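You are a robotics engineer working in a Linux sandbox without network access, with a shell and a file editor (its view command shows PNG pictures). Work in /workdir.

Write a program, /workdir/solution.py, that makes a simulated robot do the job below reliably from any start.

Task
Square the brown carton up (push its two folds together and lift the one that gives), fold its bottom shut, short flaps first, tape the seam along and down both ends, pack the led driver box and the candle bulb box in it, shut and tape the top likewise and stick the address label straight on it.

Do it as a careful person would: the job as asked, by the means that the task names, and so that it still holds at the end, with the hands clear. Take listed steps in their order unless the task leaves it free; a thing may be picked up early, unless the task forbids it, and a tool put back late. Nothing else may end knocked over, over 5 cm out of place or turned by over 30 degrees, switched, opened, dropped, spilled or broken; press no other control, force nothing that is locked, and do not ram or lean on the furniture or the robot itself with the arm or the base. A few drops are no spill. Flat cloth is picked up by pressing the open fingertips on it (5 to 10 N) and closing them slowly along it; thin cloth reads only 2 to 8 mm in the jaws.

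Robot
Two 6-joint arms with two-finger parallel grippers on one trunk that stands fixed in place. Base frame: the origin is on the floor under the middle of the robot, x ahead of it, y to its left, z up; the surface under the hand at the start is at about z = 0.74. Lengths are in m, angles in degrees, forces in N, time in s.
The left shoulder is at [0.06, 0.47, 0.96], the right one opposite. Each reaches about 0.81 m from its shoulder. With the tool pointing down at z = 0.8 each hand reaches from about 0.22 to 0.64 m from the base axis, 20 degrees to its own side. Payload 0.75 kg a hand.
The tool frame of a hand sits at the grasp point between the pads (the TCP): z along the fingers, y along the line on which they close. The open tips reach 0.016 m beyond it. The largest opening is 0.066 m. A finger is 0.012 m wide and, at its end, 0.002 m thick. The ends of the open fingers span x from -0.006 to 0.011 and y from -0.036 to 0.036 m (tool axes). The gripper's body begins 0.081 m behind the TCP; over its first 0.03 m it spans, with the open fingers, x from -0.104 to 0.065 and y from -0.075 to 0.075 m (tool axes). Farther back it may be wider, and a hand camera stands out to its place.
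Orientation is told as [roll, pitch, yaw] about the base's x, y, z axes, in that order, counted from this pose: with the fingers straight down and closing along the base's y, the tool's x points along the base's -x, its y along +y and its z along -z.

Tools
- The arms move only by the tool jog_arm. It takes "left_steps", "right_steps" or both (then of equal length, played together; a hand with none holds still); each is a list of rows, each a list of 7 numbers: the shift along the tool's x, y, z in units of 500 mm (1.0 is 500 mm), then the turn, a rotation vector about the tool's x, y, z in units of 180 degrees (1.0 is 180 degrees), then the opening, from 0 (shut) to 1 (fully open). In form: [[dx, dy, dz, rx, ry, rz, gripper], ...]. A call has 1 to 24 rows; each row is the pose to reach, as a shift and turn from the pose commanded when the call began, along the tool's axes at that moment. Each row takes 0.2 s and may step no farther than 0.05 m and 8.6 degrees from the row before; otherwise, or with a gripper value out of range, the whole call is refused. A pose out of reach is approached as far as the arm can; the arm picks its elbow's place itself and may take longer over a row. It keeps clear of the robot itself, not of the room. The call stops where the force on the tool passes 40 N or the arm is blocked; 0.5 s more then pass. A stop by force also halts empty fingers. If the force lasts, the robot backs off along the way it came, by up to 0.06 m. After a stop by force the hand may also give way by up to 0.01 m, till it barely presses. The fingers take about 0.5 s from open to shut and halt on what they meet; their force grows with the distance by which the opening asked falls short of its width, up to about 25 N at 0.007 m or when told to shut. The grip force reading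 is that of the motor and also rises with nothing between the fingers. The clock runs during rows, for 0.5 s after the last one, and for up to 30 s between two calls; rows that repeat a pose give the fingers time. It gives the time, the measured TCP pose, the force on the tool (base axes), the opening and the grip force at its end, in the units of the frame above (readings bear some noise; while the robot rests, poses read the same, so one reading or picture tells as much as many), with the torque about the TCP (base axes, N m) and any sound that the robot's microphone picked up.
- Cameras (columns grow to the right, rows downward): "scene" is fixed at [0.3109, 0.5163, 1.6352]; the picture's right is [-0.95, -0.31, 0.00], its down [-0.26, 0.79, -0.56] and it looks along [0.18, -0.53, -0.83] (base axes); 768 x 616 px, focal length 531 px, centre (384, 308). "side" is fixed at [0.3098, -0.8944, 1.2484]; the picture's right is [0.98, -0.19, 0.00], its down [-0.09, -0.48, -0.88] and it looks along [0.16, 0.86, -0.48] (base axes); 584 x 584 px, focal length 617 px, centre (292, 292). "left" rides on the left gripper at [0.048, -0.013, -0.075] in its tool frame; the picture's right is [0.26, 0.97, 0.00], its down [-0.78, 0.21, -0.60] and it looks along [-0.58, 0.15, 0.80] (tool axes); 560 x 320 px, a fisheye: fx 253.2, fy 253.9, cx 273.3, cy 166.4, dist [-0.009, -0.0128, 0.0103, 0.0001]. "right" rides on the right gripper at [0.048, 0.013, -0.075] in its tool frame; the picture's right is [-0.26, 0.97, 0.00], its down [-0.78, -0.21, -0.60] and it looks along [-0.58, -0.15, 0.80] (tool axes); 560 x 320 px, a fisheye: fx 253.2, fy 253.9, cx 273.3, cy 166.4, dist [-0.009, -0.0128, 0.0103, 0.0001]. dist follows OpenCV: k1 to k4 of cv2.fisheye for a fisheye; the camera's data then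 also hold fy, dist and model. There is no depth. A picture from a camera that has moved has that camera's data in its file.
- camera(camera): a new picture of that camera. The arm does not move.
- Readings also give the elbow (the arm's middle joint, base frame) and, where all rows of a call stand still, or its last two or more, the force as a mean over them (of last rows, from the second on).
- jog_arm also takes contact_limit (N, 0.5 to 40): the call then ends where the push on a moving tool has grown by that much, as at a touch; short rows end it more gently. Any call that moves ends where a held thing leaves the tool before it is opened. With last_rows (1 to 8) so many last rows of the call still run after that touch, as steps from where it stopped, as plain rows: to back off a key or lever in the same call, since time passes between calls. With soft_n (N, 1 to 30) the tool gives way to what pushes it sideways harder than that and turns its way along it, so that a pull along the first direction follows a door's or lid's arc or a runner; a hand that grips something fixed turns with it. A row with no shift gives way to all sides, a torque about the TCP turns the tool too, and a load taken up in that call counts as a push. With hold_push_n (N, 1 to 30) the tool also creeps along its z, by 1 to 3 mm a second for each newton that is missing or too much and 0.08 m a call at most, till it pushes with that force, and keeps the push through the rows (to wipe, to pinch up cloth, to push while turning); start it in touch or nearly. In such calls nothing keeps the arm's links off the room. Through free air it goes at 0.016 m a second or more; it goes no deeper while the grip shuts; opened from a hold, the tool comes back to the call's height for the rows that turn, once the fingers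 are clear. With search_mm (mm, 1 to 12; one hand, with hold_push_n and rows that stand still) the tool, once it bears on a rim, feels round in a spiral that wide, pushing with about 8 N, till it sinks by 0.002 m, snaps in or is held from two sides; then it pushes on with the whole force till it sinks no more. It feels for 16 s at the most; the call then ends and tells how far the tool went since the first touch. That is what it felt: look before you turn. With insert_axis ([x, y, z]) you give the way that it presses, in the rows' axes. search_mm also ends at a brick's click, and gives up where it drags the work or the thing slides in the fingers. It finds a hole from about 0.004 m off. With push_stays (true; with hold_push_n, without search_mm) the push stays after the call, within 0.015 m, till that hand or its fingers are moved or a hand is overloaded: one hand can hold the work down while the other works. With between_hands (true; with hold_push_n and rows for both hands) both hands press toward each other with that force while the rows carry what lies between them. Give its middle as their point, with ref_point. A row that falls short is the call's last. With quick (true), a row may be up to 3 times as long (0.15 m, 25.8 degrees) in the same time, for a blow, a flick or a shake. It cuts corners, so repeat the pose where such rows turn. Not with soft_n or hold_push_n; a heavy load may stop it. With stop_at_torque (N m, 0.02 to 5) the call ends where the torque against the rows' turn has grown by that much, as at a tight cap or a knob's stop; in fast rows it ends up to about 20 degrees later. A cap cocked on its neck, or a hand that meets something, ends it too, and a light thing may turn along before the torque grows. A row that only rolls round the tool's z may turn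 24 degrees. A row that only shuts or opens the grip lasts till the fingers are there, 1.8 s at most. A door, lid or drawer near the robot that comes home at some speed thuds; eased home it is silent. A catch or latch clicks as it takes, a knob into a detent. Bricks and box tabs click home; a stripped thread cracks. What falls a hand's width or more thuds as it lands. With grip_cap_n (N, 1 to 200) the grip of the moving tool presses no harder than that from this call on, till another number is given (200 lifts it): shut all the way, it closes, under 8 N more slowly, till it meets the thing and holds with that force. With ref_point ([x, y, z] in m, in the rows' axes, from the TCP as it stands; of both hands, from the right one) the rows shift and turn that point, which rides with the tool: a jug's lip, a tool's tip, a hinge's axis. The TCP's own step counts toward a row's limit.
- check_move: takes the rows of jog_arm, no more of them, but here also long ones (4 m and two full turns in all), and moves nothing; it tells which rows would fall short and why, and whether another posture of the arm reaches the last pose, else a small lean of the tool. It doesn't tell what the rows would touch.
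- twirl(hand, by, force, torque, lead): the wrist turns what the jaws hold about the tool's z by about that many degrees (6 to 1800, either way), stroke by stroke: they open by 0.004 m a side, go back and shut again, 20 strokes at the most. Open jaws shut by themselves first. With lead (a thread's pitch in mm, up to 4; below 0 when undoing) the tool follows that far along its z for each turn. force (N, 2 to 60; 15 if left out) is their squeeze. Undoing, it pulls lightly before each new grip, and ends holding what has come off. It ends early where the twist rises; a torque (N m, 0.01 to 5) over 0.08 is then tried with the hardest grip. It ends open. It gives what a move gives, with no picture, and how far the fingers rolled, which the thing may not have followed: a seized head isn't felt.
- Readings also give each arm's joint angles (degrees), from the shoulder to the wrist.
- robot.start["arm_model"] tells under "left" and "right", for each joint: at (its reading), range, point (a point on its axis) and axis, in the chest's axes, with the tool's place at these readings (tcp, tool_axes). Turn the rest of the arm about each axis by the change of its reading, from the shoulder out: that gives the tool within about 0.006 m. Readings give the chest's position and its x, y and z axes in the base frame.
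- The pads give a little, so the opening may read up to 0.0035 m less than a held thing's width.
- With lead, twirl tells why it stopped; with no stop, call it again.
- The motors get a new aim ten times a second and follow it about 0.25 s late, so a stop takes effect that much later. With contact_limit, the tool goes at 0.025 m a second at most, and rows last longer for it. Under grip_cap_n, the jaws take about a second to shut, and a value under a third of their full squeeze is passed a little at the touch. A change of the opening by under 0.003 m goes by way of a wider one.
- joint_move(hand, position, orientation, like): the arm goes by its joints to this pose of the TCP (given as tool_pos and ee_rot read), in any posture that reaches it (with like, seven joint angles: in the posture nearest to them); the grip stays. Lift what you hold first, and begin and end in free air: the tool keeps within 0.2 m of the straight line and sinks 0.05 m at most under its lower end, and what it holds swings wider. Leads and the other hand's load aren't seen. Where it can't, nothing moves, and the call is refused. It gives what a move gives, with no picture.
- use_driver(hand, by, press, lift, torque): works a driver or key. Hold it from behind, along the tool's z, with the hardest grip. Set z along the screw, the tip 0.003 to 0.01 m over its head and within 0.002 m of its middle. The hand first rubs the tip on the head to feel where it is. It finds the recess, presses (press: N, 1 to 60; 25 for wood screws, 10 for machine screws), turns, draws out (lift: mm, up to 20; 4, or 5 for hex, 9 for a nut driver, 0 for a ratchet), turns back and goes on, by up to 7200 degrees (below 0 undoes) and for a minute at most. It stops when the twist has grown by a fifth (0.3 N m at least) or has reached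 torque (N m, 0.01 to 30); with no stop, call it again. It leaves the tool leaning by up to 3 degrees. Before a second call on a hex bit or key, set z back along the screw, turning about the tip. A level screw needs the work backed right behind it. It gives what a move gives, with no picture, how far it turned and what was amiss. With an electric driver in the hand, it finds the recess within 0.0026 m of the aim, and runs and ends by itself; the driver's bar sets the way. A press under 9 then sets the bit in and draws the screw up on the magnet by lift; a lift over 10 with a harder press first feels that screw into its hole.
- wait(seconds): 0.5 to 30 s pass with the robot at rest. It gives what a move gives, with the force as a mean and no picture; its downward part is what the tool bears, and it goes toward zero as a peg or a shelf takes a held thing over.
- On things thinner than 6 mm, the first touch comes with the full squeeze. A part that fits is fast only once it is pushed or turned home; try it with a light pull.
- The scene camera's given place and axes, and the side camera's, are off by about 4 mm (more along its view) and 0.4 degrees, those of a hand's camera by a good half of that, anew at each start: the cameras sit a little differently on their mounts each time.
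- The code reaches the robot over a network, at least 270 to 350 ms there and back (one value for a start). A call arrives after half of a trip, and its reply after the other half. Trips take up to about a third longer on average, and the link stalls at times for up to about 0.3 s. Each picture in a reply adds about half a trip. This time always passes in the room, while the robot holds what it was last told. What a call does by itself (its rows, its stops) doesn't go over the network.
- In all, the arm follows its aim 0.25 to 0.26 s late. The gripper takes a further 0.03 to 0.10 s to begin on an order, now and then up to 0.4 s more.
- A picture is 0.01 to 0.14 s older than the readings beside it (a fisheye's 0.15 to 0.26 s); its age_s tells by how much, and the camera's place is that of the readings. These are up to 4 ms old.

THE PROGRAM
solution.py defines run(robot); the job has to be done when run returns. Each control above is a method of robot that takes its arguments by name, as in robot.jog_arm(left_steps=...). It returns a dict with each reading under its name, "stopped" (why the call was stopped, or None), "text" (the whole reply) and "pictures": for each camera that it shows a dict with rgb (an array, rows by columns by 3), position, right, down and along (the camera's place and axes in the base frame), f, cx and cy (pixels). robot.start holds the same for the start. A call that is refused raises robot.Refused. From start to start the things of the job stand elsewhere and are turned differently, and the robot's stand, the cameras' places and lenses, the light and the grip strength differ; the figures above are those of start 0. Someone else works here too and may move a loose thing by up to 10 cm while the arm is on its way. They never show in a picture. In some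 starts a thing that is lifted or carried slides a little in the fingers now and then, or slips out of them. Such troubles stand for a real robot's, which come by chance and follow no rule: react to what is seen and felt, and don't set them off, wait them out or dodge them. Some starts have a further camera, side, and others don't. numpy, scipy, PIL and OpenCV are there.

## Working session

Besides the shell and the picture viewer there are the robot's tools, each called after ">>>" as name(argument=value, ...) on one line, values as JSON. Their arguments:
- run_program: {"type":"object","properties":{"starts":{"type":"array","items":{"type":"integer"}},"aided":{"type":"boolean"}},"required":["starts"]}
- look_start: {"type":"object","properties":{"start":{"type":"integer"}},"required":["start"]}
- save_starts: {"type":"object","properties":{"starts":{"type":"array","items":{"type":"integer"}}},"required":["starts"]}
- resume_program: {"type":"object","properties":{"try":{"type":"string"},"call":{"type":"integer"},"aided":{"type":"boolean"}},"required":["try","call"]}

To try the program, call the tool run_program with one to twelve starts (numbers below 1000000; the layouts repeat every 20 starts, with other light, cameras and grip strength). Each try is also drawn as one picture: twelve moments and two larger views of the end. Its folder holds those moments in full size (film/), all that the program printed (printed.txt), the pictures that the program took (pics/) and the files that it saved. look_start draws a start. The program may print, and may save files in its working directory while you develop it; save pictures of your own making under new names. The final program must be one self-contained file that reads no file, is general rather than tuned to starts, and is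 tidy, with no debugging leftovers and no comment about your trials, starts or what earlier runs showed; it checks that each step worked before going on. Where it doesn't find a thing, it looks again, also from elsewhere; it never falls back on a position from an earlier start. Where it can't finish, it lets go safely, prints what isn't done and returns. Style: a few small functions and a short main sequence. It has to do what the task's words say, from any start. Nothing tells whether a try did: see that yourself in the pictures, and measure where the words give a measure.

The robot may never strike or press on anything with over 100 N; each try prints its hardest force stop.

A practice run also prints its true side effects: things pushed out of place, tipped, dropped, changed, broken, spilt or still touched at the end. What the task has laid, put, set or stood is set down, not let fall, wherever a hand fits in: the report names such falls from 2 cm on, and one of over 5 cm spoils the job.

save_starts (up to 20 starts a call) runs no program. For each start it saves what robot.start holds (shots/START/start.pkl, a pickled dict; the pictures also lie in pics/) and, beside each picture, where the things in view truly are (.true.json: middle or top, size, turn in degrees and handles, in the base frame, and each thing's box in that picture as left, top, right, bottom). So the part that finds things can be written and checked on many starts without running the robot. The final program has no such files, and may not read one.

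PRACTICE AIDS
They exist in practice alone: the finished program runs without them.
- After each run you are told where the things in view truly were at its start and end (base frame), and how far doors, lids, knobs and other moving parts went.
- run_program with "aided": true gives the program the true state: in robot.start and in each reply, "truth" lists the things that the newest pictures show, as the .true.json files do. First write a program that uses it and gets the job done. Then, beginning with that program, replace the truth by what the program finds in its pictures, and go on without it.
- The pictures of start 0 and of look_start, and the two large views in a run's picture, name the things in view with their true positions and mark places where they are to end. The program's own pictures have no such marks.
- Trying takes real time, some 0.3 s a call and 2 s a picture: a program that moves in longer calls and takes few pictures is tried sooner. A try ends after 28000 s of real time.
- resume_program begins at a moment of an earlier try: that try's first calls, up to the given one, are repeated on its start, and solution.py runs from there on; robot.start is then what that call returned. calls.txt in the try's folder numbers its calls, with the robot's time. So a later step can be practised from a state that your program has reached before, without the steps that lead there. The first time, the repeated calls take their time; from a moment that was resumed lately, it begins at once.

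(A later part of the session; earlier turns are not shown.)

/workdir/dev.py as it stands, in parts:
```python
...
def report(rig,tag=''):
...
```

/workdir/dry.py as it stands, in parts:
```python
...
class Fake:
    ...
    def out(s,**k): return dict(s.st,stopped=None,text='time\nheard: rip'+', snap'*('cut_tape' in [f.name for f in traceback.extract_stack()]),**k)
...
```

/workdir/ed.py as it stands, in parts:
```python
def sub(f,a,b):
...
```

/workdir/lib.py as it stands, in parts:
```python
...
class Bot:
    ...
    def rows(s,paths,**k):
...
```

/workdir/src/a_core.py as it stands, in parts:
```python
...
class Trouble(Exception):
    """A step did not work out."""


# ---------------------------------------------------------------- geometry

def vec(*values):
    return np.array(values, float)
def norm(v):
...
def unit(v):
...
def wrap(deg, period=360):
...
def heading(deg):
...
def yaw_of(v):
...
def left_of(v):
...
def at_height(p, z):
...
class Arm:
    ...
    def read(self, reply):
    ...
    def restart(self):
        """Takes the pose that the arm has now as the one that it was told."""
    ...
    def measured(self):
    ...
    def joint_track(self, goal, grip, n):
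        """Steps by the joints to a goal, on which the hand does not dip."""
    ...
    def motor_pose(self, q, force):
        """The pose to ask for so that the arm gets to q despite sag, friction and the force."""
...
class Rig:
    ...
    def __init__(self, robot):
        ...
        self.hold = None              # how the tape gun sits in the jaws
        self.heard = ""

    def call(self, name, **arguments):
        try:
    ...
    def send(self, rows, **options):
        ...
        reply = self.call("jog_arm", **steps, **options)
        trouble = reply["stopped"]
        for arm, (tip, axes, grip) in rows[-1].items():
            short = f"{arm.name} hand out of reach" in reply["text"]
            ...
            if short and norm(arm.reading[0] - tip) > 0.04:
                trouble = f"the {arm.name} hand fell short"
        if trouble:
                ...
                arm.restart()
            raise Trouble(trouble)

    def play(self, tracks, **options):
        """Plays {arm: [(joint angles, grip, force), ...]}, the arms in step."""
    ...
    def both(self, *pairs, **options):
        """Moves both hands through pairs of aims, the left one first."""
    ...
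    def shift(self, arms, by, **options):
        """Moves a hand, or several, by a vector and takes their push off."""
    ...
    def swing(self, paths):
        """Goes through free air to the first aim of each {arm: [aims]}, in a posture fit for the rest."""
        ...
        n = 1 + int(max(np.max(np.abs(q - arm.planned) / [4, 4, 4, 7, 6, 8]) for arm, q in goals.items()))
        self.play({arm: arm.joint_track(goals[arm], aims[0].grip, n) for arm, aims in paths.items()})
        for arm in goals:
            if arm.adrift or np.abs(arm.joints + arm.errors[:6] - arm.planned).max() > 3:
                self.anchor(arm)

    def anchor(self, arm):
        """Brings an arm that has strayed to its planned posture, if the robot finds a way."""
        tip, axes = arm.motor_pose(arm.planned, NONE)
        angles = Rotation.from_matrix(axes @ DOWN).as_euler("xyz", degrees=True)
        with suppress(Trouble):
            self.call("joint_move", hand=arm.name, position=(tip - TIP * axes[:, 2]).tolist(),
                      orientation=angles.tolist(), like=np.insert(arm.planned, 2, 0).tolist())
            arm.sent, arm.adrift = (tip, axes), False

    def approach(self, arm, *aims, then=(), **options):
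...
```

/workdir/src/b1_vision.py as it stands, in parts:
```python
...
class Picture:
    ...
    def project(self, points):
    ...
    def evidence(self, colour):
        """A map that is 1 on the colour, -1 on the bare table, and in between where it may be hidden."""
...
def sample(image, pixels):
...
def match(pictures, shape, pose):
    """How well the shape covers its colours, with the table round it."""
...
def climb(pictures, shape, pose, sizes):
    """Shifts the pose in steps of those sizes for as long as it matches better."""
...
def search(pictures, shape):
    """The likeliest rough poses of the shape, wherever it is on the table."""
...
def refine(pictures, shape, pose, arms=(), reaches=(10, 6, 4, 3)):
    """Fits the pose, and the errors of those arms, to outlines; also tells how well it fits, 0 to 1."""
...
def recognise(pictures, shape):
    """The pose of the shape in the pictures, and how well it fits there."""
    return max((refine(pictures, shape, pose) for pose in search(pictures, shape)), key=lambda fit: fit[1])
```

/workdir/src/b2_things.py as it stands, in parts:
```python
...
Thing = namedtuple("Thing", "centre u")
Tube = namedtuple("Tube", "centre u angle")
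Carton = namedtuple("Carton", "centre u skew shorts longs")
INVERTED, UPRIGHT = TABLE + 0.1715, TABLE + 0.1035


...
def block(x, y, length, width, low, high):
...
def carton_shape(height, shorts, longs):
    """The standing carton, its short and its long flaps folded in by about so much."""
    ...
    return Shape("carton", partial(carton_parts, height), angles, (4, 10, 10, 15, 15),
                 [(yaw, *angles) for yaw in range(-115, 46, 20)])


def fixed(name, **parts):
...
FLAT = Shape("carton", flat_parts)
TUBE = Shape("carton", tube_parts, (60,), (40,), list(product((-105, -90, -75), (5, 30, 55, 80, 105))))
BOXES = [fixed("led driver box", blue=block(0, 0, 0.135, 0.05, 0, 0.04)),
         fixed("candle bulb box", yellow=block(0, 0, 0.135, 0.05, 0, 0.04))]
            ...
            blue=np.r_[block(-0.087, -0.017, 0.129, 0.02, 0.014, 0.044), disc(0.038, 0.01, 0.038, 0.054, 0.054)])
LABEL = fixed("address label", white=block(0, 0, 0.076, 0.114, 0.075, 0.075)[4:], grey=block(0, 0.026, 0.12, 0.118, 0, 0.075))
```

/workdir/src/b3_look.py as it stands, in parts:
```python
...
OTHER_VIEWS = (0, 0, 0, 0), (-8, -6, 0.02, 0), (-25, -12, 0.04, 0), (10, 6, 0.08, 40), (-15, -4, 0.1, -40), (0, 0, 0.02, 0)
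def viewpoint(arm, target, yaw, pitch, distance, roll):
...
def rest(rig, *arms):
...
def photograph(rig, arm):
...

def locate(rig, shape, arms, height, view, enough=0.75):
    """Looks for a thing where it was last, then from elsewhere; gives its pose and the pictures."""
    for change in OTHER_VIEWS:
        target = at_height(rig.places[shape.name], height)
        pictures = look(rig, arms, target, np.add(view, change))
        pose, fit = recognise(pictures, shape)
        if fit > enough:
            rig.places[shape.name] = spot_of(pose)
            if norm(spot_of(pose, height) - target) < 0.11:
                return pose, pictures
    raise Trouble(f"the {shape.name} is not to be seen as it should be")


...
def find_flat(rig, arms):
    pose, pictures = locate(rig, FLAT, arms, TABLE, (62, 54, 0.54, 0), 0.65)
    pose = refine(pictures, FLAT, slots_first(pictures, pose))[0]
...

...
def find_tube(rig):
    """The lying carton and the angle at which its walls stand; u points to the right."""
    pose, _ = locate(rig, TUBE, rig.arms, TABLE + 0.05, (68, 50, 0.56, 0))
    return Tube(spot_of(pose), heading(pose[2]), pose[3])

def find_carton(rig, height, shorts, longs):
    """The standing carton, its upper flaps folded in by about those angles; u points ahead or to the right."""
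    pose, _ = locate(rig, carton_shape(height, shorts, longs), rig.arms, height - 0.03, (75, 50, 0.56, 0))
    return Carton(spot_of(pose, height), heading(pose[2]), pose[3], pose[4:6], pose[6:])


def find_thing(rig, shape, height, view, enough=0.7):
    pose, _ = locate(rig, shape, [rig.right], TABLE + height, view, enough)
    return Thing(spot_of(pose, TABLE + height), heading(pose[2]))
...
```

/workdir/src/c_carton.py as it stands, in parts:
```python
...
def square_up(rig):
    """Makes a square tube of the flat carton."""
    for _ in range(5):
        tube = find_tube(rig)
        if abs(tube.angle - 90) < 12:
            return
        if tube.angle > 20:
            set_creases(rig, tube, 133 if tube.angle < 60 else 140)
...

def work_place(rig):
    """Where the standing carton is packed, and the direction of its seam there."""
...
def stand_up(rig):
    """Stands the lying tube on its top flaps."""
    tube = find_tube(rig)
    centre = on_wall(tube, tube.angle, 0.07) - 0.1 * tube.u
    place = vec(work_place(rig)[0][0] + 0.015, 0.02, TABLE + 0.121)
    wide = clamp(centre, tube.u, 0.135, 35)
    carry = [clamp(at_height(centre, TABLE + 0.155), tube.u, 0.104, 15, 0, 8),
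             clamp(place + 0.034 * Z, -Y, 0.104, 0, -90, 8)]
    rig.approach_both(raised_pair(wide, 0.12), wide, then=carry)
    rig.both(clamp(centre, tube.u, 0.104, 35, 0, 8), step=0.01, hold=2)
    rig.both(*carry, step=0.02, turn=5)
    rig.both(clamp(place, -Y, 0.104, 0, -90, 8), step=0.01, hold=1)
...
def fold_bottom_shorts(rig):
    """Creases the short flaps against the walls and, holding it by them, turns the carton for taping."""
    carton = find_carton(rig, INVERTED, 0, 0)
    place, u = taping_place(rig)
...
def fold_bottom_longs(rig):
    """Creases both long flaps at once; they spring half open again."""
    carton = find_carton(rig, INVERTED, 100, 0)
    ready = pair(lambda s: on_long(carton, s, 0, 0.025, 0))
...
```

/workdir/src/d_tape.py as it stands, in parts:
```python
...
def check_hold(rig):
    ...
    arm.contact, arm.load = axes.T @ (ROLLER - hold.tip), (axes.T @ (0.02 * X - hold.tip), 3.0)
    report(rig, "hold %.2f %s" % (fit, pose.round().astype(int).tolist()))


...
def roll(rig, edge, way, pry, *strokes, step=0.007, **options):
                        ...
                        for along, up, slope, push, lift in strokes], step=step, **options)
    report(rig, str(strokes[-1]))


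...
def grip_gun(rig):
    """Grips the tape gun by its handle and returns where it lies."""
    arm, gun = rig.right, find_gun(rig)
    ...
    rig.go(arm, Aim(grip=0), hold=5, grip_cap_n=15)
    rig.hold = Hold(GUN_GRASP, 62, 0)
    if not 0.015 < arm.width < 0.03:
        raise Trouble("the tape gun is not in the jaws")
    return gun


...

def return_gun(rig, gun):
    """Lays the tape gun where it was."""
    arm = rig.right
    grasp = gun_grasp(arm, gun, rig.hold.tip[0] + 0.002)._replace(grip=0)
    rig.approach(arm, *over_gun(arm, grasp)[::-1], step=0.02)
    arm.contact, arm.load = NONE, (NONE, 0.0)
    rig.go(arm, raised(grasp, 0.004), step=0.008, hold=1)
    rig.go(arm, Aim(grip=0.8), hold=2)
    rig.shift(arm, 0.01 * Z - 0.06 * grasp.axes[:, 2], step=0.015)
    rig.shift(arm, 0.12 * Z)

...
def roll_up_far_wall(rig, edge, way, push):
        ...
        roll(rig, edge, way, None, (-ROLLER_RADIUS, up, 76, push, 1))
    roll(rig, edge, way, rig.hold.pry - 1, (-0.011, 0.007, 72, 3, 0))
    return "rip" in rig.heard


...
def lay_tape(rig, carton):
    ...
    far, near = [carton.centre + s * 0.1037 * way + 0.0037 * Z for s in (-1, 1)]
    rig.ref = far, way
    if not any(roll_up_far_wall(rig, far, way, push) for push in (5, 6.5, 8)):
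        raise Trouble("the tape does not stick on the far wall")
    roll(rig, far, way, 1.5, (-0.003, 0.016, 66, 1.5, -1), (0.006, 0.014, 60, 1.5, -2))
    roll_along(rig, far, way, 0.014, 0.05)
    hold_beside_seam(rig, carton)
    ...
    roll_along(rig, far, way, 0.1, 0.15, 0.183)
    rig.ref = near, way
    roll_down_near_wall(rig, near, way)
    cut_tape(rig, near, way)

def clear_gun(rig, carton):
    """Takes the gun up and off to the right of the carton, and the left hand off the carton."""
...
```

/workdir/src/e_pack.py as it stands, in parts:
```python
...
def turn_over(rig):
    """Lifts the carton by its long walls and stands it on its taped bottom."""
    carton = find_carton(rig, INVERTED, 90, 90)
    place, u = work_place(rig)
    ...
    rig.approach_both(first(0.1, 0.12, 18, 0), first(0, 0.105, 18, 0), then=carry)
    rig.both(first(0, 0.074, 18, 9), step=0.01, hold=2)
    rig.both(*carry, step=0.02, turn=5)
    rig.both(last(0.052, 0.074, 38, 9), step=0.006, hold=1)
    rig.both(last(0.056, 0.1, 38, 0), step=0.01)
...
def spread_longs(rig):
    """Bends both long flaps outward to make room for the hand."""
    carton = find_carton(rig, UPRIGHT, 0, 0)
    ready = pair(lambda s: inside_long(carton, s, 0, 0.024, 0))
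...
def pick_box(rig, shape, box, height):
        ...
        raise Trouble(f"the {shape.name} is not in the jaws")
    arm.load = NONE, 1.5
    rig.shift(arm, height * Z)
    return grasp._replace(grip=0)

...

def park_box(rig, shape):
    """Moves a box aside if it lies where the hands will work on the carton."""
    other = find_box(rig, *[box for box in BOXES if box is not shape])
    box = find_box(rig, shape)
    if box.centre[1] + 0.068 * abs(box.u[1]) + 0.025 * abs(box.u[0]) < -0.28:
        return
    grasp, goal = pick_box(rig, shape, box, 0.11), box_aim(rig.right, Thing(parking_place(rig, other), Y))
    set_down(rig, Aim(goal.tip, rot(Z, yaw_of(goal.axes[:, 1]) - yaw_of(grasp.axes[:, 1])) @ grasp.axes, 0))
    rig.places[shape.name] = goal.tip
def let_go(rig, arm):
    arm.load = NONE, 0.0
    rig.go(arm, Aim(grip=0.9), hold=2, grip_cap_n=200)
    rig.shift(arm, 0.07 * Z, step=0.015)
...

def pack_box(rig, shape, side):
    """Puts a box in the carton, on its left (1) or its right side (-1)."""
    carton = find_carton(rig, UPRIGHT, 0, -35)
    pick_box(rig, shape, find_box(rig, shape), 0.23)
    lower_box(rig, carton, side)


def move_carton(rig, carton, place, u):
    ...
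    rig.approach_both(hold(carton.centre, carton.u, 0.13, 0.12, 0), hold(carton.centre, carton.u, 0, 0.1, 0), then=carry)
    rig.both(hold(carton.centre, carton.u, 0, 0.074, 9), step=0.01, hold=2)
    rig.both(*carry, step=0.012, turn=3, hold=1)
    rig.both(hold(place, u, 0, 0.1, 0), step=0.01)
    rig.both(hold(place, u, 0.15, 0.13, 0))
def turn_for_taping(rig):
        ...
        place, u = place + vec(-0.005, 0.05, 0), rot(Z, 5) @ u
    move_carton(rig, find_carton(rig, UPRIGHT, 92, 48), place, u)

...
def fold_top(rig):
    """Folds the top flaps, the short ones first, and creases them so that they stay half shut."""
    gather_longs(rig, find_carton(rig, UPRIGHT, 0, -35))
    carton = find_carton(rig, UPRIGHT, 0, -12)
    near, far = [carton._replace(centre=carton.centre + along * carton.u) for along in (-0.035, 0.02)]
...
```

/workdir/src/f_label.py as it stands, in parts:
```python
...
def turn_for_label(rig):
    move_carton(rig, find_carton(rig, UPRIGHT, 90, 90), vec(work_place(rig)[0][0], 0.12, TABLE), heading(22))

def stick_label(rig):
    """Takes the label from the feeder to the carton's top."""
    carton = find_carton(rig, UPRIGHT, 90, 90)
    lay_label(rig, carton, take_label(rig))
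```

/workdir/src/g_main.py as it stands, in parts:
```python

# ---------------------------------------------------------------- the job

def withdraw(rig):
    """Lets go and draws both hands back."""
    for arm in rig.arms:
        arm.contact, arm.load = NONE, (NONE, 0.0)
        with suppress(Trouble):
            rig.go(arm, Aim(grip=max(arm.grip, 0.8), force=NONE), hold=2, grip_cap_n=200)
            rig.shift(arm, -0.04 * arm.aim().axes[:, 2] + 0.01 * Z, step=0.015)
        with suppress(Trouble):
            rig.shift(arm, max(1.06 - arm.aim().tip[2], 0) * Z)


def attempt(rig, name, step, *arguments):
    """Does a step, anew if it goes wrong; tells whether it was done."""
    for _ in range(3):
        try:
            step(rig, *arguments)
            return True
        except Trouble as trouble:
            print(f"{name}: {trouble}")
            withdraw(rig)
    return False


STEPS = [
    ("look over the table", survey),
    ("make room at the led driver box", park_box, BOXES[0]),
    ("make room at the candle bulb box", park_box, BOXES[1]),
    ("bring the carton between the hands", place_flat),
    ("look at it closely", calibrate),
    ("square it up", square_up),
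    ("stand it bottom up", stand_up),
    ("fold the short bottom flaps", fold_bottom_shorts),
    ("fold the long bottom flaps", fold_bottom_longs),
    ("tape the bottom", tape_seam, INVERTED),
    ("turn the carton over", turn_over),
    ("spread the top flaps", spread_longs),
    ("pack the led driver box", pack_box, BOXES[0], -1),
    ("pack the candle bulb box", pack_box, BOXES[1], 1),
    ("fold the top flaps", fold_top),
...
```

```bash
cd /workdir && cp -r src src_087 && cat ed.py && cat > t.py <<'E'
from ed import sub
# ---- core
sub('a','''    """A step did not work out."""
''','''    """A step did not work out."""


class Stalled(Trouble):
    """An arm could not follow its rows."""
''')
sub('a','''        self.heard = ""

    def call''','''        self.home = None              # where the tape gun belongs, while it is away
        self.put_back = None          # lays what the right hand carries where it came from
        self.heard = ""

    def call''')
sub('a','''        trouble = reply["stopped"]
        for arm''','''        trouble = reply["stopped"] and Trouble(reply["stopped"])
        for arm''')
sub('a','''                trouble = f"the {arm.name} hand fell short"''','''                trouble = trouble or Stalled(f"the {arm.name} hand fell short")''')
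sub('a','''            raise Trouble(trouble)
''','''            raise trouble
''')
sub('a','''        self.play({arm: arm.joint_track(goals[arm], aims[0].grip, n) for arm, aims in paths.items()})
        for arm in goals:
            if arm.adrift or np.abs(arm.joints + arm.errors[:6] - arm.planned).max() > 3:
                self.anchor(arm)

    def anchor(self, arm):
        """Brings an arm that has strayed to its planned posture, if the robot finds a way."""
        tip, axes = arm.motor_pose(arm.planned, NONE)
        angles = Rotation.from_matrix(axes @ DOWN).as_euler("xyz", degrees=True)
        with suppress(Trouble):
            self.call("joint_move", hand=arm.name, position=(tip - TIP * axes[:, 2]).tolist(),
                      orientation=angles.tolist(), like=np.insert(arm.planned, 2, 0).tolist())
            arm.sent, arm.adrift = (tip, axes), False
''','''        with suppress(Stalled):
            self.play({arm: arm.joint_track(goals[arm], aims[0].grip, n) for arm, aims in paths.items()})
        for arm, goal in goals.items():
            if arm.adrift or np.abs(arm.joints + arm.errors[:6] - goal).max() > 3:
                self.anchor(arm, goal)

    def anchor(self, arm, goal):
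        """Brings an arm that has strayed to its posture, if the robot finds a way."""
        tip, axes = arm.motor_pose(goal, NONE)
        angles = Rotation.from_matrix(axes @ DOWN).as_euler("xyz", degrees=True)
        with suppress(Trouble):
            self.call("joint_move", hand=arm.name, position=(tip - TIP * axes[:, 2]).tolist(),
                      orientation=angles.tolist(), like=np.insert(goal, 2, 0).tolist())
            arm.sent, arm.adrift = (tip, axes), False
        if norm(arm.reading[0] - tip) > 0.04:
            arm.restart()
            raise Trouble(f"the {arm.name} hand does not get to its place")
''')
# ---- vision
sub('/workdir/src/b1_vision.py','''    return max((refine(pictures, shape, pose) for pose in search(pictures, shape)), key=lambda fit: fit[1])''',
'''    fits = [refine(pictures, shape, pose) for pose in search(pictures, shape)]
    return max(fits, key=lambda fit: fit[1] ** 2 * match(pictures, shape, fit[0]))''')
sub('/workdir/src/b2_things.py','''Carton = namedtuple("Carton", "centre u skew shorts longs")
INVERTED, UPRIGHT = TABLE + 0.1715, TABLE + 0.1035
''','''Carton = namedtuple("Carton", "centre u flaps pictures")
# The height of the standing carton's rim, and how far its upper short and long flaps may be folded in.
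INVERTED, UPRIGHT = TABLE + 0.1715, TABLE + 0.1035
FLAPS = SPREAD, OPEN, SHORTS_AJAR, SHORTS_IN, HALF_SHUT, SHUT = (0, -35), (0, 0), (50, 0), (100, 0), (95, 48), (90, 90)
''')
sub('/workdir/src/b2_things.py','''range(-115, 46, 20)''','''range(-115, 46, 20)''')
sub('/workdir/src/b2_things.py','''grey=block(0, 0.026, 0.12, 0.118, 0, 0.075))''','''
              grey=block(0, 0.026, 0.12, 0.118, 0, 0.075))
STUCK_LABEL = fixed("address label", white=block(0, 0, 0.114, 0.076, 0.107, 0.107)[4:])''')
sub('/workdir/src/b2_things.py','''[4:], 
''','''[4:],
''')
sub('/workdir/src/b3_look.py','''def locate(rig, shape, arms, height, view, enough=0.75):
    """Looks for a thing where it was last, then from elsewhere; gives its pose and the pictures."""
    for change in OTHER_VIEWS:
        target = at_height(rig.places[shape.name], height)
        pictures = look(rig, arms, target, np.add(view, change))
        pose, fit = recognise(pictures, shape)
        if fit > enough:
            rig.places[shape.name] = spot_of(pose)
            if norm(spot_of(pose, height) - target) < 0.11:
                return pose, pictures
''','''def locate(rig, shape, arms, height, view, enough=0.72, variants=()):
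    """Looks for a thing where it was last, then from elsewhere; gives its pose, the pictures and its shape."""
    for change in OTHER_VIEWS:
        target = at_height(rig.places[shape.name], height)
        pictures = look(rig, arms, target, np.add(view, change))
        pose, fit = recognise(pictures, shape)
        fits = [(pose, fit + 0.03 * bool(variants), shape)]
        for other in variants:
            start = climb(pictures, other, vec(*pose[:3], *other.angles), (6, 3, 1.5))[1]
            fits.append((*refine(pictures, other, start), other))
        pose, fit, seen = max(fits, key=lambda entry: entry[1])
        if fit > enough:
            rig.places[shape.name] = spot_of(pose)
            if norm(spot_of(pose, height) - target) < 0.11:
                return pose, pictures, seen
''')
sub('/workdir/src/b3_look.py','pose, pictures = locate(rig, FLAT,','pose, pictures, _ = locate(rig, FLAT,')
sub('/workdir/src/b3_look.py','pose, _ = locate(rig, TUBE, rig.arms, TABLE + 0.05, (68, 50, 0.56, 0))','pose = locate(rig, TUBE, rig.arms, TABLE + 0.05, (68, 50, 0.56, 0))[0]')
sub('/workdir/src/b3_look.py','pose, _ = locate(rig, shape, [rig.right], TABLE + height, view, enough)','pose = locate(rig, shape, [rig.right], TABLE + height, view, enough)[0]')
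sub('/workdir/src/b3_look.py','''def find_carton(rig, height, shorts, longs):
    """The standing carton, its upper flaps folded in by about those angles; u points ahead or to the right."""
    pose, _ = locate(rig, carton_shape(height, shorts, longs), rig.arms, height - 0.03, (75, 50, 0.56, 0))
    return Carton(spot_of(pose, height), heading(pose[2]), pose[3], pose[4:6], pose[6:])
''','''def find_carton(rig, height, flaps):
    """The standing carton, its upper flaps likely to be as given; u points ahead or to the right."""
    variants = [carton_shape(height, *other) for other in FLAPS if other != flaps]
    pose, pictures, shape = locate(rig, carton_shape(height, *flaps), rig.arms, height - 0.03, (75, 50, 0.56, 0),
                                   0.76, variants)
    return Carton(spot_of(pose, height), heading(wrap(pose[2] + 35, 180) - 35), shape.angles[2:4], pictures)


def stands(rig, height, *flaps):
    """Whether the carton stands that high with its flaps in one of those ways."""
    return find_carton(rig, height, flaps[0]).flaps in flaps
''')
# ---- carton
sub('c','''def work_place(rig):''','''def check_clamp(rig, width):
    if abs(norm(rig.left.measured()[0] - rig.right.measured()[0]) - width - 0.004) > 0.017:
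        raise Trouble("the carton is not between the hands")


def work_place(rig):''')
sub('c','''    """Stands the lying tube on its top flaps."""
    tube = find_tube(rig)
''','''    """Squares the lying tube up and stands it on its top flaps."""
    tube = square_up(rig)
''')
sub('c','''    """Makes a square tube of the flat carton."""''','''    """Makes a square tube of the flat carton, and returns it."""''')
sub('c','''        if abs(tube.angle - 90) < 12:
            return
''','''        if abs(tube.angle - 90) < 12:
            return tube
''')
sub('c','''    wide = clamp(centre, tube.u, 0.135, 35)
''','''    across = unit(tube.u + 0.004 * (90 - tube.angle) * Z)    # so that the squeeze rights the walls
    wide = clamp(centre, tube.u, 0.135, 35)
''')
sub('c','''    rig.both(clamp(centre, tube.u, 0.104, 35, 0, 8), step=0.01, hold=2)
''','''    rig.both(clamp(centre, across, 0.104, 35, 0, 8), step=0.01, hold=2)
    check_clamp(rig, 0.207)
''')
sub('c','find_carton(rig, INVERTED, 0, 0)','find_carton(rig, INVERTED, OPEN)')
sub('c','find_carton(rig, INVERTED, 100, 0)','find_carton(rig, INVERTED, SHORTS_IN)')
# ---- tape
sub('d','''    report(rig, "hold %.2f %s" % (fit, pose.round().astype(int).tolist()))
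''','')
sub('d','''    report(rig, str(strokes[-1]))
''','')
sub('d','''    rig.ref = far, way
''','')
sub('d','''    rig.ref = near, way
''','')
sub('d','''    """Grips the tape gun by its handle and returns where it lies."""''','''    """Grips the tape gun by its handle."""''')
sub('d','''    rig.hold = Hold(GUN_GRASP, 62, 0)
    if not 0.015 < arm.width < 0.03:
        raise Trouble("the tape gun is not in the jaws")
    return gun
''','''    if not 0.015 < arm.width < 0.03:
        raise Trouble("the tape gun is not in the jaws")
    rig.home, rig.put_back = rig.home or gun, return_gun
''')
sub('d','''def return_gun(rig, gun):
    """Lays the tape gun where it was."""
    arm = rig.right
    grasp = gun_grasp(arm, gun, rig.hold.tip[0] + 0.002)._replace(grip=0)
''','''def return_gun(rig):
    """Lays the tape gun where it was."""
    arm = rig.right
    grasp = gun_grasp(arm, rig.home, rig.hold.tip[0] - 0.002)._replace(grip=0)
''')
sub('d','''    rig.go(arm, Aim(grip=0.8), hold=2)
    rig.shift(arm, 0.01''','''    rig.go(arm, Aim(grip=0.8), hold=2)
    rig.home = rig.put_back = None
    rig.shift(arm, 0.01''')
sub('d','''    roll(rig, edge, way, rig.hold.pry - 1, (-0.011, 0.007, 72, 3, 0))
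    return "rip" in rig.heard
''','''    roll(rig, edge, way, 0.5 * rig.hold.pry, (-0.014, 0.008, 74, 1.5, 0))
    return "rip" in rig.heard
''')
sub('d','''    roll(rig, far, way, 1.5, (-0.003, 0.016, 66, 1.5, -1), (0.006, 0.014, 60, 1.5, -2))
''','''    roll(rig, far, way, 0, (-0.014, 0.022, 70, 0, 0), (0, 0.028, 64, 0, 0), (0.01, 0.022, 60, 0, 0))
    roll(rig, far, way, 1.5, (0.01, 0.014, 58, 0, -3))
''')
s=open('src/d_tape.py').read(); s=s[:s.index('def clear_gun')]+'''def lift_clear(rig):
    """Takes what the right hand carries up and off to the right, if it is near the carton."""
    arm = rig.right
    tip, axes = arm.aim()[:2]
    lowest = tip + axes @ arm.contact
    if norm(at_height(lowest, TABLE) - rig.places[FLAT.name]) < 0.2:
        rig.shift(arm, max(INVERTED + 0.08 - lowest[2], 0) * Z, step=0.015)
        rig.shift(arm, vec(-0.03, -0.08, 0))


def tape_seam(rig, height):
    """Tapes the upper seam, from down the far wall to down the near one."""
    carton = find_carton(rig, height, HALF_SHUT)
    hold_seam(rig, carton)
    grip_gun(rig)
    lift_gun(rig)
    lay_tape(rig, carton)
    lift_clear(rig)
    rig.shift(rig.left, 0.02 * Z, step=0.008)
    rig.shift(rig.left, 0.1 * Z + 0.08 * left_of(carton.u))
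    return_gun(rig)


def tint(pictures, points, across):
    """By how much the colour is deeper at each point than beside it, in the picture that shows it best."""
    def depth(picture, offsets):
        return np.median([sample(picture.hsv[1], picture.project(points + offset * across)) for offset in offsets], 0)
    return np.max([(depth(picture, (-0.012, -0.006, 0.006, 0.012)) - depth(picture, (-0.05, -0.042, 0.042, 0.05)))
                   * sample(picture.free, picture.project(points)) for picture in pictures], 0)


def taped(rig, height):
    """Whether tape shows all along the seam and down both ends, and the gun is back."""
    centre, u, _, pictures = find_carton(rig, height, SHUT)
    rig.swing({rig.left: [viewpoint(rig.left, centre - 0.06 * u, 35, 42, 0.46, 0)],
               rig.right: [viewpoint(rig.right, centre + 0.09 * u, 115, 38, 0.44, 0)]})
    ends = [photograph(rig, arm) for arm in rig.arms]
    seam = centre + 0.004 * Z + np.linspace(-0.09, 0.09, 10)[:, None] * u
    legs = [centre + s * 0.104 * u - np.linspace(0.012, 0.036, 4)[:, None] * Z for s in (-1, 1)]
    tints = [tint(pictures + ends, seam, left_of(u)), *[tint([end], leg, left_of(u)) for end, leg in zip(ends, legs)]]
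    return np.concatenate(tints).min() > 0.05 and rig.home is None
'''
open('src/d_tape.py','w').write(s)
# ---- pack
sub('e','find_carton(rig, INVERTED, 90, 90)','find_carton(rig, INVERTED, SHUT)')
sub('e','''    rig.both(first(0, 0.074, 18, 9), step=0.01, hold=2)
''','''    rig.both(first(0, 0.074, 18, 9), step=0.01, hold=2)
    check_clamp(rig, 0.147)
''')
sub('e','''    rig.both(hold(carton.centre, carton.u, 0, 0.074, 9), step=0.01, hold=2)
''','''    rig.both(hold(carton.centre, carton.u, 0, 0.074, 9), step=0.01, hold=2)
    check_clamp(rig, 0.147)
''')
sub('e','find_carton(rig, UPRIGHT, 0, 0)','find_carton(rig, UPRIGHT, OPEN)')
sub('e','''    arm.load = NONE, 1.5
    rig.shift(arm, height * Z)
''','''    arm.load, rig.put_back = (NONE, 1.5), partial(set_down, aim=grasp._replace(grip=0))
    rig.shift(arm, height * Z)
''')
sub('e','''def park_box(rig, shape):
    """Moves a box aside if it lies where the hands will work on the carton."""
    other = find_box(rig, *[box for box in BOXES if box is not shape])
    box = find_box(rig, shape)
    if box.centre[1] + 0.068 * abs(box.u[1]) + 0.025 * abs(box.u[0]) < -0.28:
        return
    grasp, goal = pick_box(rig, shape, box, 0.11), box_aim(rig.right, Thing(parking_place(rig, other), Y))
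''','''def parked(rig, shape):
    """Whether a box lies clear of where the hands will work on the carton."""
    box = find_box(rig, shape)
    return box.centre[1] + 0.068 * abs(box.u[1]) + 0.025 * abs(box.u[0]) < -0.28


def park_box(rig, shape):
    """Moves a box aside, if need be."""
    other = find_box(rig, *[box for box in BOXES if box is not shape])
    if parked(rig, shape):
        return
    grasp = pick_box(rig, shape, find_box(rig, shape), 0.11)
    goal = box_aim(rig.right, Thing(parking_place(rig, other), Y))
''')
sub('e','''    arm.load = NONE, 0.0
    rig.go(arm, Aim(grip=0.9), hold=2, grip_cap_n=200)''','''    arm.load, rig.put_back = (NONE, 0.0), None
    rig.go(arm, Aim(grip=0.9), hold=2, grip_cap_n=200)''')
sub('e','''def pack_box(rig, shape, side):
    """Puts a box in the carton, on its left (1) or its right side (-1)."""
    carton = find_carton(rig, UPRIGHT, 0, -35)
    pick_box(rig, shape, find_box(rig, shape), 0.23)
    lower_box(rig, carton, side)
''','''def pack_box(rig, shape):
    """Puts a box in the carton, the first on its right side and the second on its left."""
    carton = find_carton(rig, UPRIGHT, SPREAD)
    pick_box(rig, shape, find_box(rig, shape), 0.23)
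    lower_box(rig, carton, -1 if shape is BOXES[0] else 1)


def packed(rig, shape):
    """Whether a box's colour shows in the carton from above."""
    carton = find_carton(rig, UPRIGHT, SPREAD)
    inside = at_height(carton.centre, TABLE + 0.047)
    rest(rig, rig.left)
    picture, = look(rig, [rig.right], inside, (70, 82, 0.46, 0))
    floor = inside + np.moveaxis(np.mgrid[-0.09:0.091:0.005, -0.06:0.061:0.005, :1], 0, 3) @ rot(Z, yaw_of(carton.u)).T
    return np.mean(sample(picture.evidence(*shape.parts()), picture.project(floor)) > 0.9) > 0.06
''')
sub('e','find_carton(rig, UPRIGHT, 92, 48)','find_carton(rig, UPRIGHT, HALF_SHUT)')
sub('e','''    gather_longs(rig, find_carton(rig, UPRIGHT, 0, -35))
    carton = find_carton(rig, UPRIGHT, 0, -12)''','''    gather_longs(rig, find_carton(rig, UPRIGHT, SPREAD))
    carton = find_carton(rig, UPRIGHT, OPEN)''')
# ---- label
sub('f','move_carton(rig, find_carton(rig, UPRIGHT, 90, 90)','move_carton(rig, find_carton(rig, UPRIGHT, SHUT)')
sub('f','''    carton = find_carton(rig, UPRIGHT, 90, 90)
    lay_label(rig, carton, take_label(rig))
''','''    carton = find_carton(rig, UPRIGHT, SHUT)
    lay_label(rig, carton, take_label(rig))


def labelled(rig):
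    """Whether the label shows on the carton's top, and straight."""
    centre, u, _, pictures = find_carton(rig, UPRIGHT, SHUT)
    start = climb(pictures, STUCK_LABEL, vec(*1000 * centre[:2], yaw_of(u)), (6, 3, 1.5))[1]
    pose, fit = refine(pictures, STUCK_LABEL, start)
    return fit > 0.4 and abs(pose[2] - yaw_of(u)) < 6 and norm(spot_of(pose, UPRIGHT) - centre) < 0.03
''')
open('src/g_main.py','w').write('''

# ---------------------------------------------------------------- the job

def withdraw(rig):
    """Puts back what the right hand carries, lets go and draws both hands back."""
    for _ in range(3):
        with suppress(Trouble):
            if rig.put_back and rig.right.width > 0.01:
                lift_clear(rig)
                rig.put_back(rig)
    rig.put_back = None
    for arm in rig.arms:
        arm.contact, arm.load = NONE, (NONE, 0.0)
        with suppress(Trouble):
            rig.go(arm, Aim(grip=max(arm.grip, 0.8), force=NONE), hold=2, grip_cap_n=200)
            rig.shift(arm, -0.04 * arm.aim().axes[:, 2] + 0.01 * Z, step=0.015)
        with suppress(Trouble):
            rig.shift(arm, max(1.06 - arm.aim().tip[2], 0) * Z)


def tried(rig, name, action, *arguments):
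    """Runs an action or a check; tells whether it went well."""
    try:
        return action(rig, *arguments) not in (False, np.False_)
    except Trouble as trouble:
        print(f"{name}: {trouble}")
        withdraw(rig)
        return False


def attempt(rig, name, step, check=None):
    """Does a step, and anew as long as its check fails; tells whether it was done."""
    for _ in range(4):
        went_well = tried(rig, name, *step)
        if tried(rig, name, *check) if check else went_well:
            return True
    return False


# The name, the action and, unless that checks its own result, the check; both with their arguments.
STEPS = [
    ("look over the table", [survey]),
    ("make room at the led driver box", [park_box, BOXES[0]], [parked, BOXES[0]]),
    ("make room at the candle bulb box", [park_box, BOXES[1]], [parked, BOXES[1]]),
    ("bring the carton between the hands", [place_flat]),
    ("look at it closely", [calibrate]),
    ("square it up and stand it bottom up", [stand_up], [stands, INVERTED, OPEN]),
    ("fold the short bottom flaps", [fold_bottom_shorts], [stands, INVERTED, SHORTS_IN]),
    ("fold the long bottom flaps", [fold_bottom_longs], [stands, INVERTED, HALF_SHUT, SHUT]),
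    ("tape the bottom", [tape_seam, INVERTED], [taped, INVERTED]),
    ("turn the carton over", [turn_over], [stands, UPRIGHT, OPEN, SPREAD]),
    ("spread the top flaps", [spread_longs], [stands, UPRIGHT, SPREAD]),
    ("pack the led driver box", [pack_box, BOXES[0]], [packed, BOXES[0]]),
    ("pack the candle bulb box", [pack_box, BOXES[1]], [packed, BOXES[1]]),
    ("fold the top flaps", [fold_top], [stands, UPRIGHT, HALF_SHUT, SHUT]),
    ("turn the carton for taping", [turn_for_taping]),
    ("tape the top", [tape_seam, UPRIGHT], [taped, UPRIGHT]),
    ("turn the carton toward the label", [turn_for_label]),
    ("stick the label on", [stick_label], [labelled]),
]


def run(robot):
    rig = Rig(robot)
    for i, step in enumerate(STEPS):
        if not attempt(rig, *step):
            print("Not done:", ", ".join(name for name, *_ in STEPS[i:]))
            break
    with suppress(Trouble):
        rest(rig, *rig.arms)
''')
E
python3 t.py; cat dry.py
```

```text
def sub(f,a,b):
    f=[x for x in __import__('glob').glob('/workdir/src/*.py') if x.split('/')[-1].startswith(f)][0] if not f.endswith('.py') else f
    s=open(f).read(); assert s.count(a)==1,(f,s.count(a),a); open(f,'w').write(s.replace(a,b))
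"""run exp.py against ideal kinematics with ideal things"""
import re,tempfile
from dev import *
import dev
from scipy.spatial.transform import Rotation as Rot
src=open('/workdir/exp.py').read(); m=None
BODY=np.array([[0,0,0],[-.035,.075,-.097],[-.035,-.075,-.097],[.025,.075,-.097],[.025,-.075,-.097],[.065,0.02,-.095],[.065,-0.02,-.095],[-.11,.02,-.094],[-.11,-.02,-.094],[-.11,0,-.146],[0,0,-.2]])
class Fake:
    class Refused(Exception): pass
    def __init__(s):
        if m: r=pickle.load(open(m.group(1),'rb')); s.start=dict(r.last,truth=list(r.truth.values())); s.arms={a.name:a for a in r.arms}
        else:
            s.start=pickle.load(open('/workdir/shots/10/start.pkl','rb')); s.start['truth']=json.load(open('/workdir/shots/10/pics/000_scene.true.json'))['things']; s.arms={h:Arm(h,s.start) for h in('left','right')}
        s.st=dict(s.start); s.sent={h:a.sent for h,a in s.arms.items()}; s.n=0; s.rows=0
    def out(s,**k): return dict(s.st,stopped=None,text='time\nheard: rip'+', snap'*('cut_tape' in [f.name for f in traceback.extract_stack()]),**k)
    def put(s,h,p,R):
        s.sent[h]=(p,R)
    def sync(s):
        rig=sys._getframe(2).f_locals['self']
        for a in rig.arms:
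            q=a.planned-a.errors[:6]; p,R=a.forward(q); s.st[a.name+'_tool_pos']=list(p-TIP*R[:,2]); s.st[a.name+'_joint angles']=list(np.insert(q,2,0))
            s.st[a.name+'_ee_rot']=list(Rot.from_matrix(R@DOWN).as_euler('xyz',degrees=True))
    def jog_arm(s,**k):
        B={h:[s.sent[h]]*24 for h in s.sent}; w=sys._getframe(1); names=[f.name for f in traceback.extract_stack() if f.filename[1]=='_' and f.filename[0]!='a']; tag=names[-1] if names else ''
        for h in('left','right'):
            p0,R0=s.sent[h]; p0=p0-TIP*R0[:,2]; last=(p0,R0); L=[]
            for r in k.get(h+'_steps',[]):
                p,R=p0+R0@vec(*r[:3])*.5,R0@rot(vec(*r[3:6]),180)
                if norm(p-last[0])>0.05 or norm(turn_between(R,last[1]))>8.6: print('DRY: row too long',h,tag)
                s.sent[h]=(p+TIP*R[:,2],R); last=(p,R); L.append(s.sent[h]); s.rows+=1
            if L: B[h]=L; s.st[h+'_grip_width']=0.022 if 'tape_seam' in names else 0.05 if 'box' in tag else 0.0 if 'label' in tag else 0.005
        n=len(k.get('left_steps') or k['right_steps']); pts={h:np.array([p+BODY@R.T for p,R in B[h][:n]]) for h in B}
        d=np.linalg.norm(pts['left'][:,1:,None]-pts['right'][:,None,1:],axis=-1).min()
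        if d<0.035: print('DRY: hands near %.3f'%d,tag)
        rg=sys._getframe(1).f_locals['self']
        if rg.right.load[1]>2 and 'swing' in [f.name for f in traceback.extract_stack()]:
            G=np.array([p+(np.array([[.19,-.03,.015],[.09,.03,.015],[-.1,0,.015]])@facing(X,36))@R.T for p,R in B['right'][:n]]).reshape(-1,3)
            for name,bad in (('low',G[:,2]<0.85),('carton',(np.linalg.norm(G[:,:2]-work_place(rg)[0][:2],axis=1)<0.12)&(G[:,2]<0.94)),('leaflet',(G[:,0]>0.62+(G[:,2]-0.74)*0.5)&(G[:,1]>-0.12)&(G[:,2]<1.04)),('left',np.linalg.norm(G[:,None]-pts['left'][-1],axis=2).min(1)<0.07)):
                if bad.any(): print('DRY: gun',name,mm(G[bad][0]),tag)
        for h in B:
            if h+'_steps' not in k: continue
            Q=pts[h][:,1:].reshape(-1,3)
            if Q[:,2].min()<0.755: print('DRY: body low',h,mm(Q[Q[:,2].argmin()]),tag)
            bad=Q[(Q[:,0]<0.187)&(Q[:,2]<0.85)]
            if len(bad): print('DRY: platform',h,mm(bad[0]),tag)
            bad=Q[(Q[:,0]>0.62+(Q[:,2]-0.74)*0.7)&(Q[:,1]>-0.1)]
            if len(bad): print('DRY: leaflet',h,mm(bad[0]),tag)
        s.sync(); return s.out()
    def joint_move(s,**k):
        R=Rot.from_euler('xyz',k['orientation'],degrees=True).as_matrix()@DOWN; s.sent[k['hand']]=(vec(*k['position'])+TIP*R[:,2],R); s.sync(); return s.out()
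    def wait(s,seconds): return s.out()
    def camera(s,camera): return s.out(pictures={camera:{'rgb':0}})
def ideal(T,edge):
    """perception that returns what each step expects"""
    th=lambda n:Thing(vec(*T[n]['centre']),heading(T[n]['yaw']))
    def survey(rig): rig.edge=edge; rest(rig,*rig.arms); rig.places.update({b.name:th(b.name).centre for b in BOXES}); rig.todo=[2,33,85,85]
    def carton(rig,h,*a):
        who=sys._getframe(1).f_code.co_name; p,u=work_place(rig)
        if who=='fold_bottom_shorts': p,u=vec(p[0]+0.015,0.02,0),-Y
        elif h>0.88: p,u=taping_place(rig)
        p,u=getattr(rig,'moved',(p,u))
        c=Carton(at_height(p,h),u,0,vec(0,0),vec(0,0)); P.look(rig,rig.arms,c.centre-0.03*Z,(75,50,.56,0)); return c
    mv=P.move_carton
    def move(rig,c,p,u): mv(rig,c,p,u); rig.moved=p,u
    P.move_carton=move; P.photograph=lambda rig,arm:None; P.find_carton=carton
    goal=lambda rig:vec(np.clip(rig.edge + 0.1, 0.365, 0.41), 0.04, TABLE)
    def flat(rig,arms): P.look(rig,arms,goal(rig),(62,54,.54,0)); return Thing(goal(rig),-Y)
    def tube(rig): t=Tube(goal(rig)+0.07*Y,-Y,rig.todo.pop(0)); P.look(rig,rig.arms,t.centre+0.05*Z,(68,50,.56,0)); return t
    def thing(rig,shape,height,view,enough=0):
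        t=th({'tape gun':'blue tape gun'}.get(shape.name,shape.name))
        if shape in BOXES and norm(rig.places[shape.name]-t.centre)>0.004: t=Thing(rig.places[shape.name],Y)
        P.look(rig,[rig.right],t.centre,view); return t
    P.refine=lambda pictures,shape,pose,*a:(vec(-45,-12,float(os.environ.get('PIV',36)),0,0),1); P.find_flat=flat; P.find_tube=tube; P.find_thing=thing; P.confirm=lambda rig,arm,shape,t:t
    P.STEPS[:]=[(s[0],{'survey':survey,'calibrate':lambda rig:0}.get(s[1].__name__,s[1]),*s[2:]) for s in P.STEPS]
    if os.path.exists('/workdir/dry_more.py'): exec(open('/workdir/dry_more.py').read(),globals())
os.chdir(tempfile.mkdtemp()); so=sys.stdout; dev.save=lambda rig:0
LAY=int(sys.argv[1]); L=pickle.load(open('/workdir/LAY.pkl','rb'))[LAY]; ideal(L,L['edge'])
_sw=Rig.swing
def sw(rig,paths):
    _sw(rig,paths)
    if len(sys.argv)>2: print('  swing',traceback.extract_stack()[-3].name,*[a.name[0]+str(a.planned.round().astype(int).tolist()) for a in paths])
Rig.swing=sw
_pl=Rig.play
def pl(rig,tracks,**k):
    names=[f.name for f in traceback.extract_stack() if f.filename[1]=='_']
    if 'swing' not in names:
        for a,t in tracks.items():
            Q=np.array([a.planned]+[x[0] for x in t]); m=min((Q-LOW).min(),(HIGH-Q).min()); st=max(a.stretch(*a.forward(q)) for q in Q)
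            if abs(Q[:,4]).min()<10 or m<8 or st>0.585: print('DRY:',[n for n in names if n not in('move','go','both','g')][-2:],a.name,'q4 %.0f margin %.0f stretch %.3f'%(abs(Q[:,4]).min(),m,st),Q[0].round().astype(int).tolist(),Q[-1].round().astype(int).tolist())
    _pl(rig,tracks,**k)
Rig.play=pl
F=Fake()
try: rig=start(F); steps(rig); err='ok'
except Exception: err=traceback.format_exc()[-900:]
sys.stdout=so; L=open('log.txt').read().split('\n')
L=[l[:200] for l in L if l.startswith(('DRY','FAILED')) and re.search(os.environ.get('G',''),l) or l[:1].islower() or (len(sys.argv)>2 and 'swing' in l and not l.startswith('['))]
print('\n'.join(l for i,l in enumerate(L) if l not in L[max(i-3,0):i]),err,F.rows,'rows')
```

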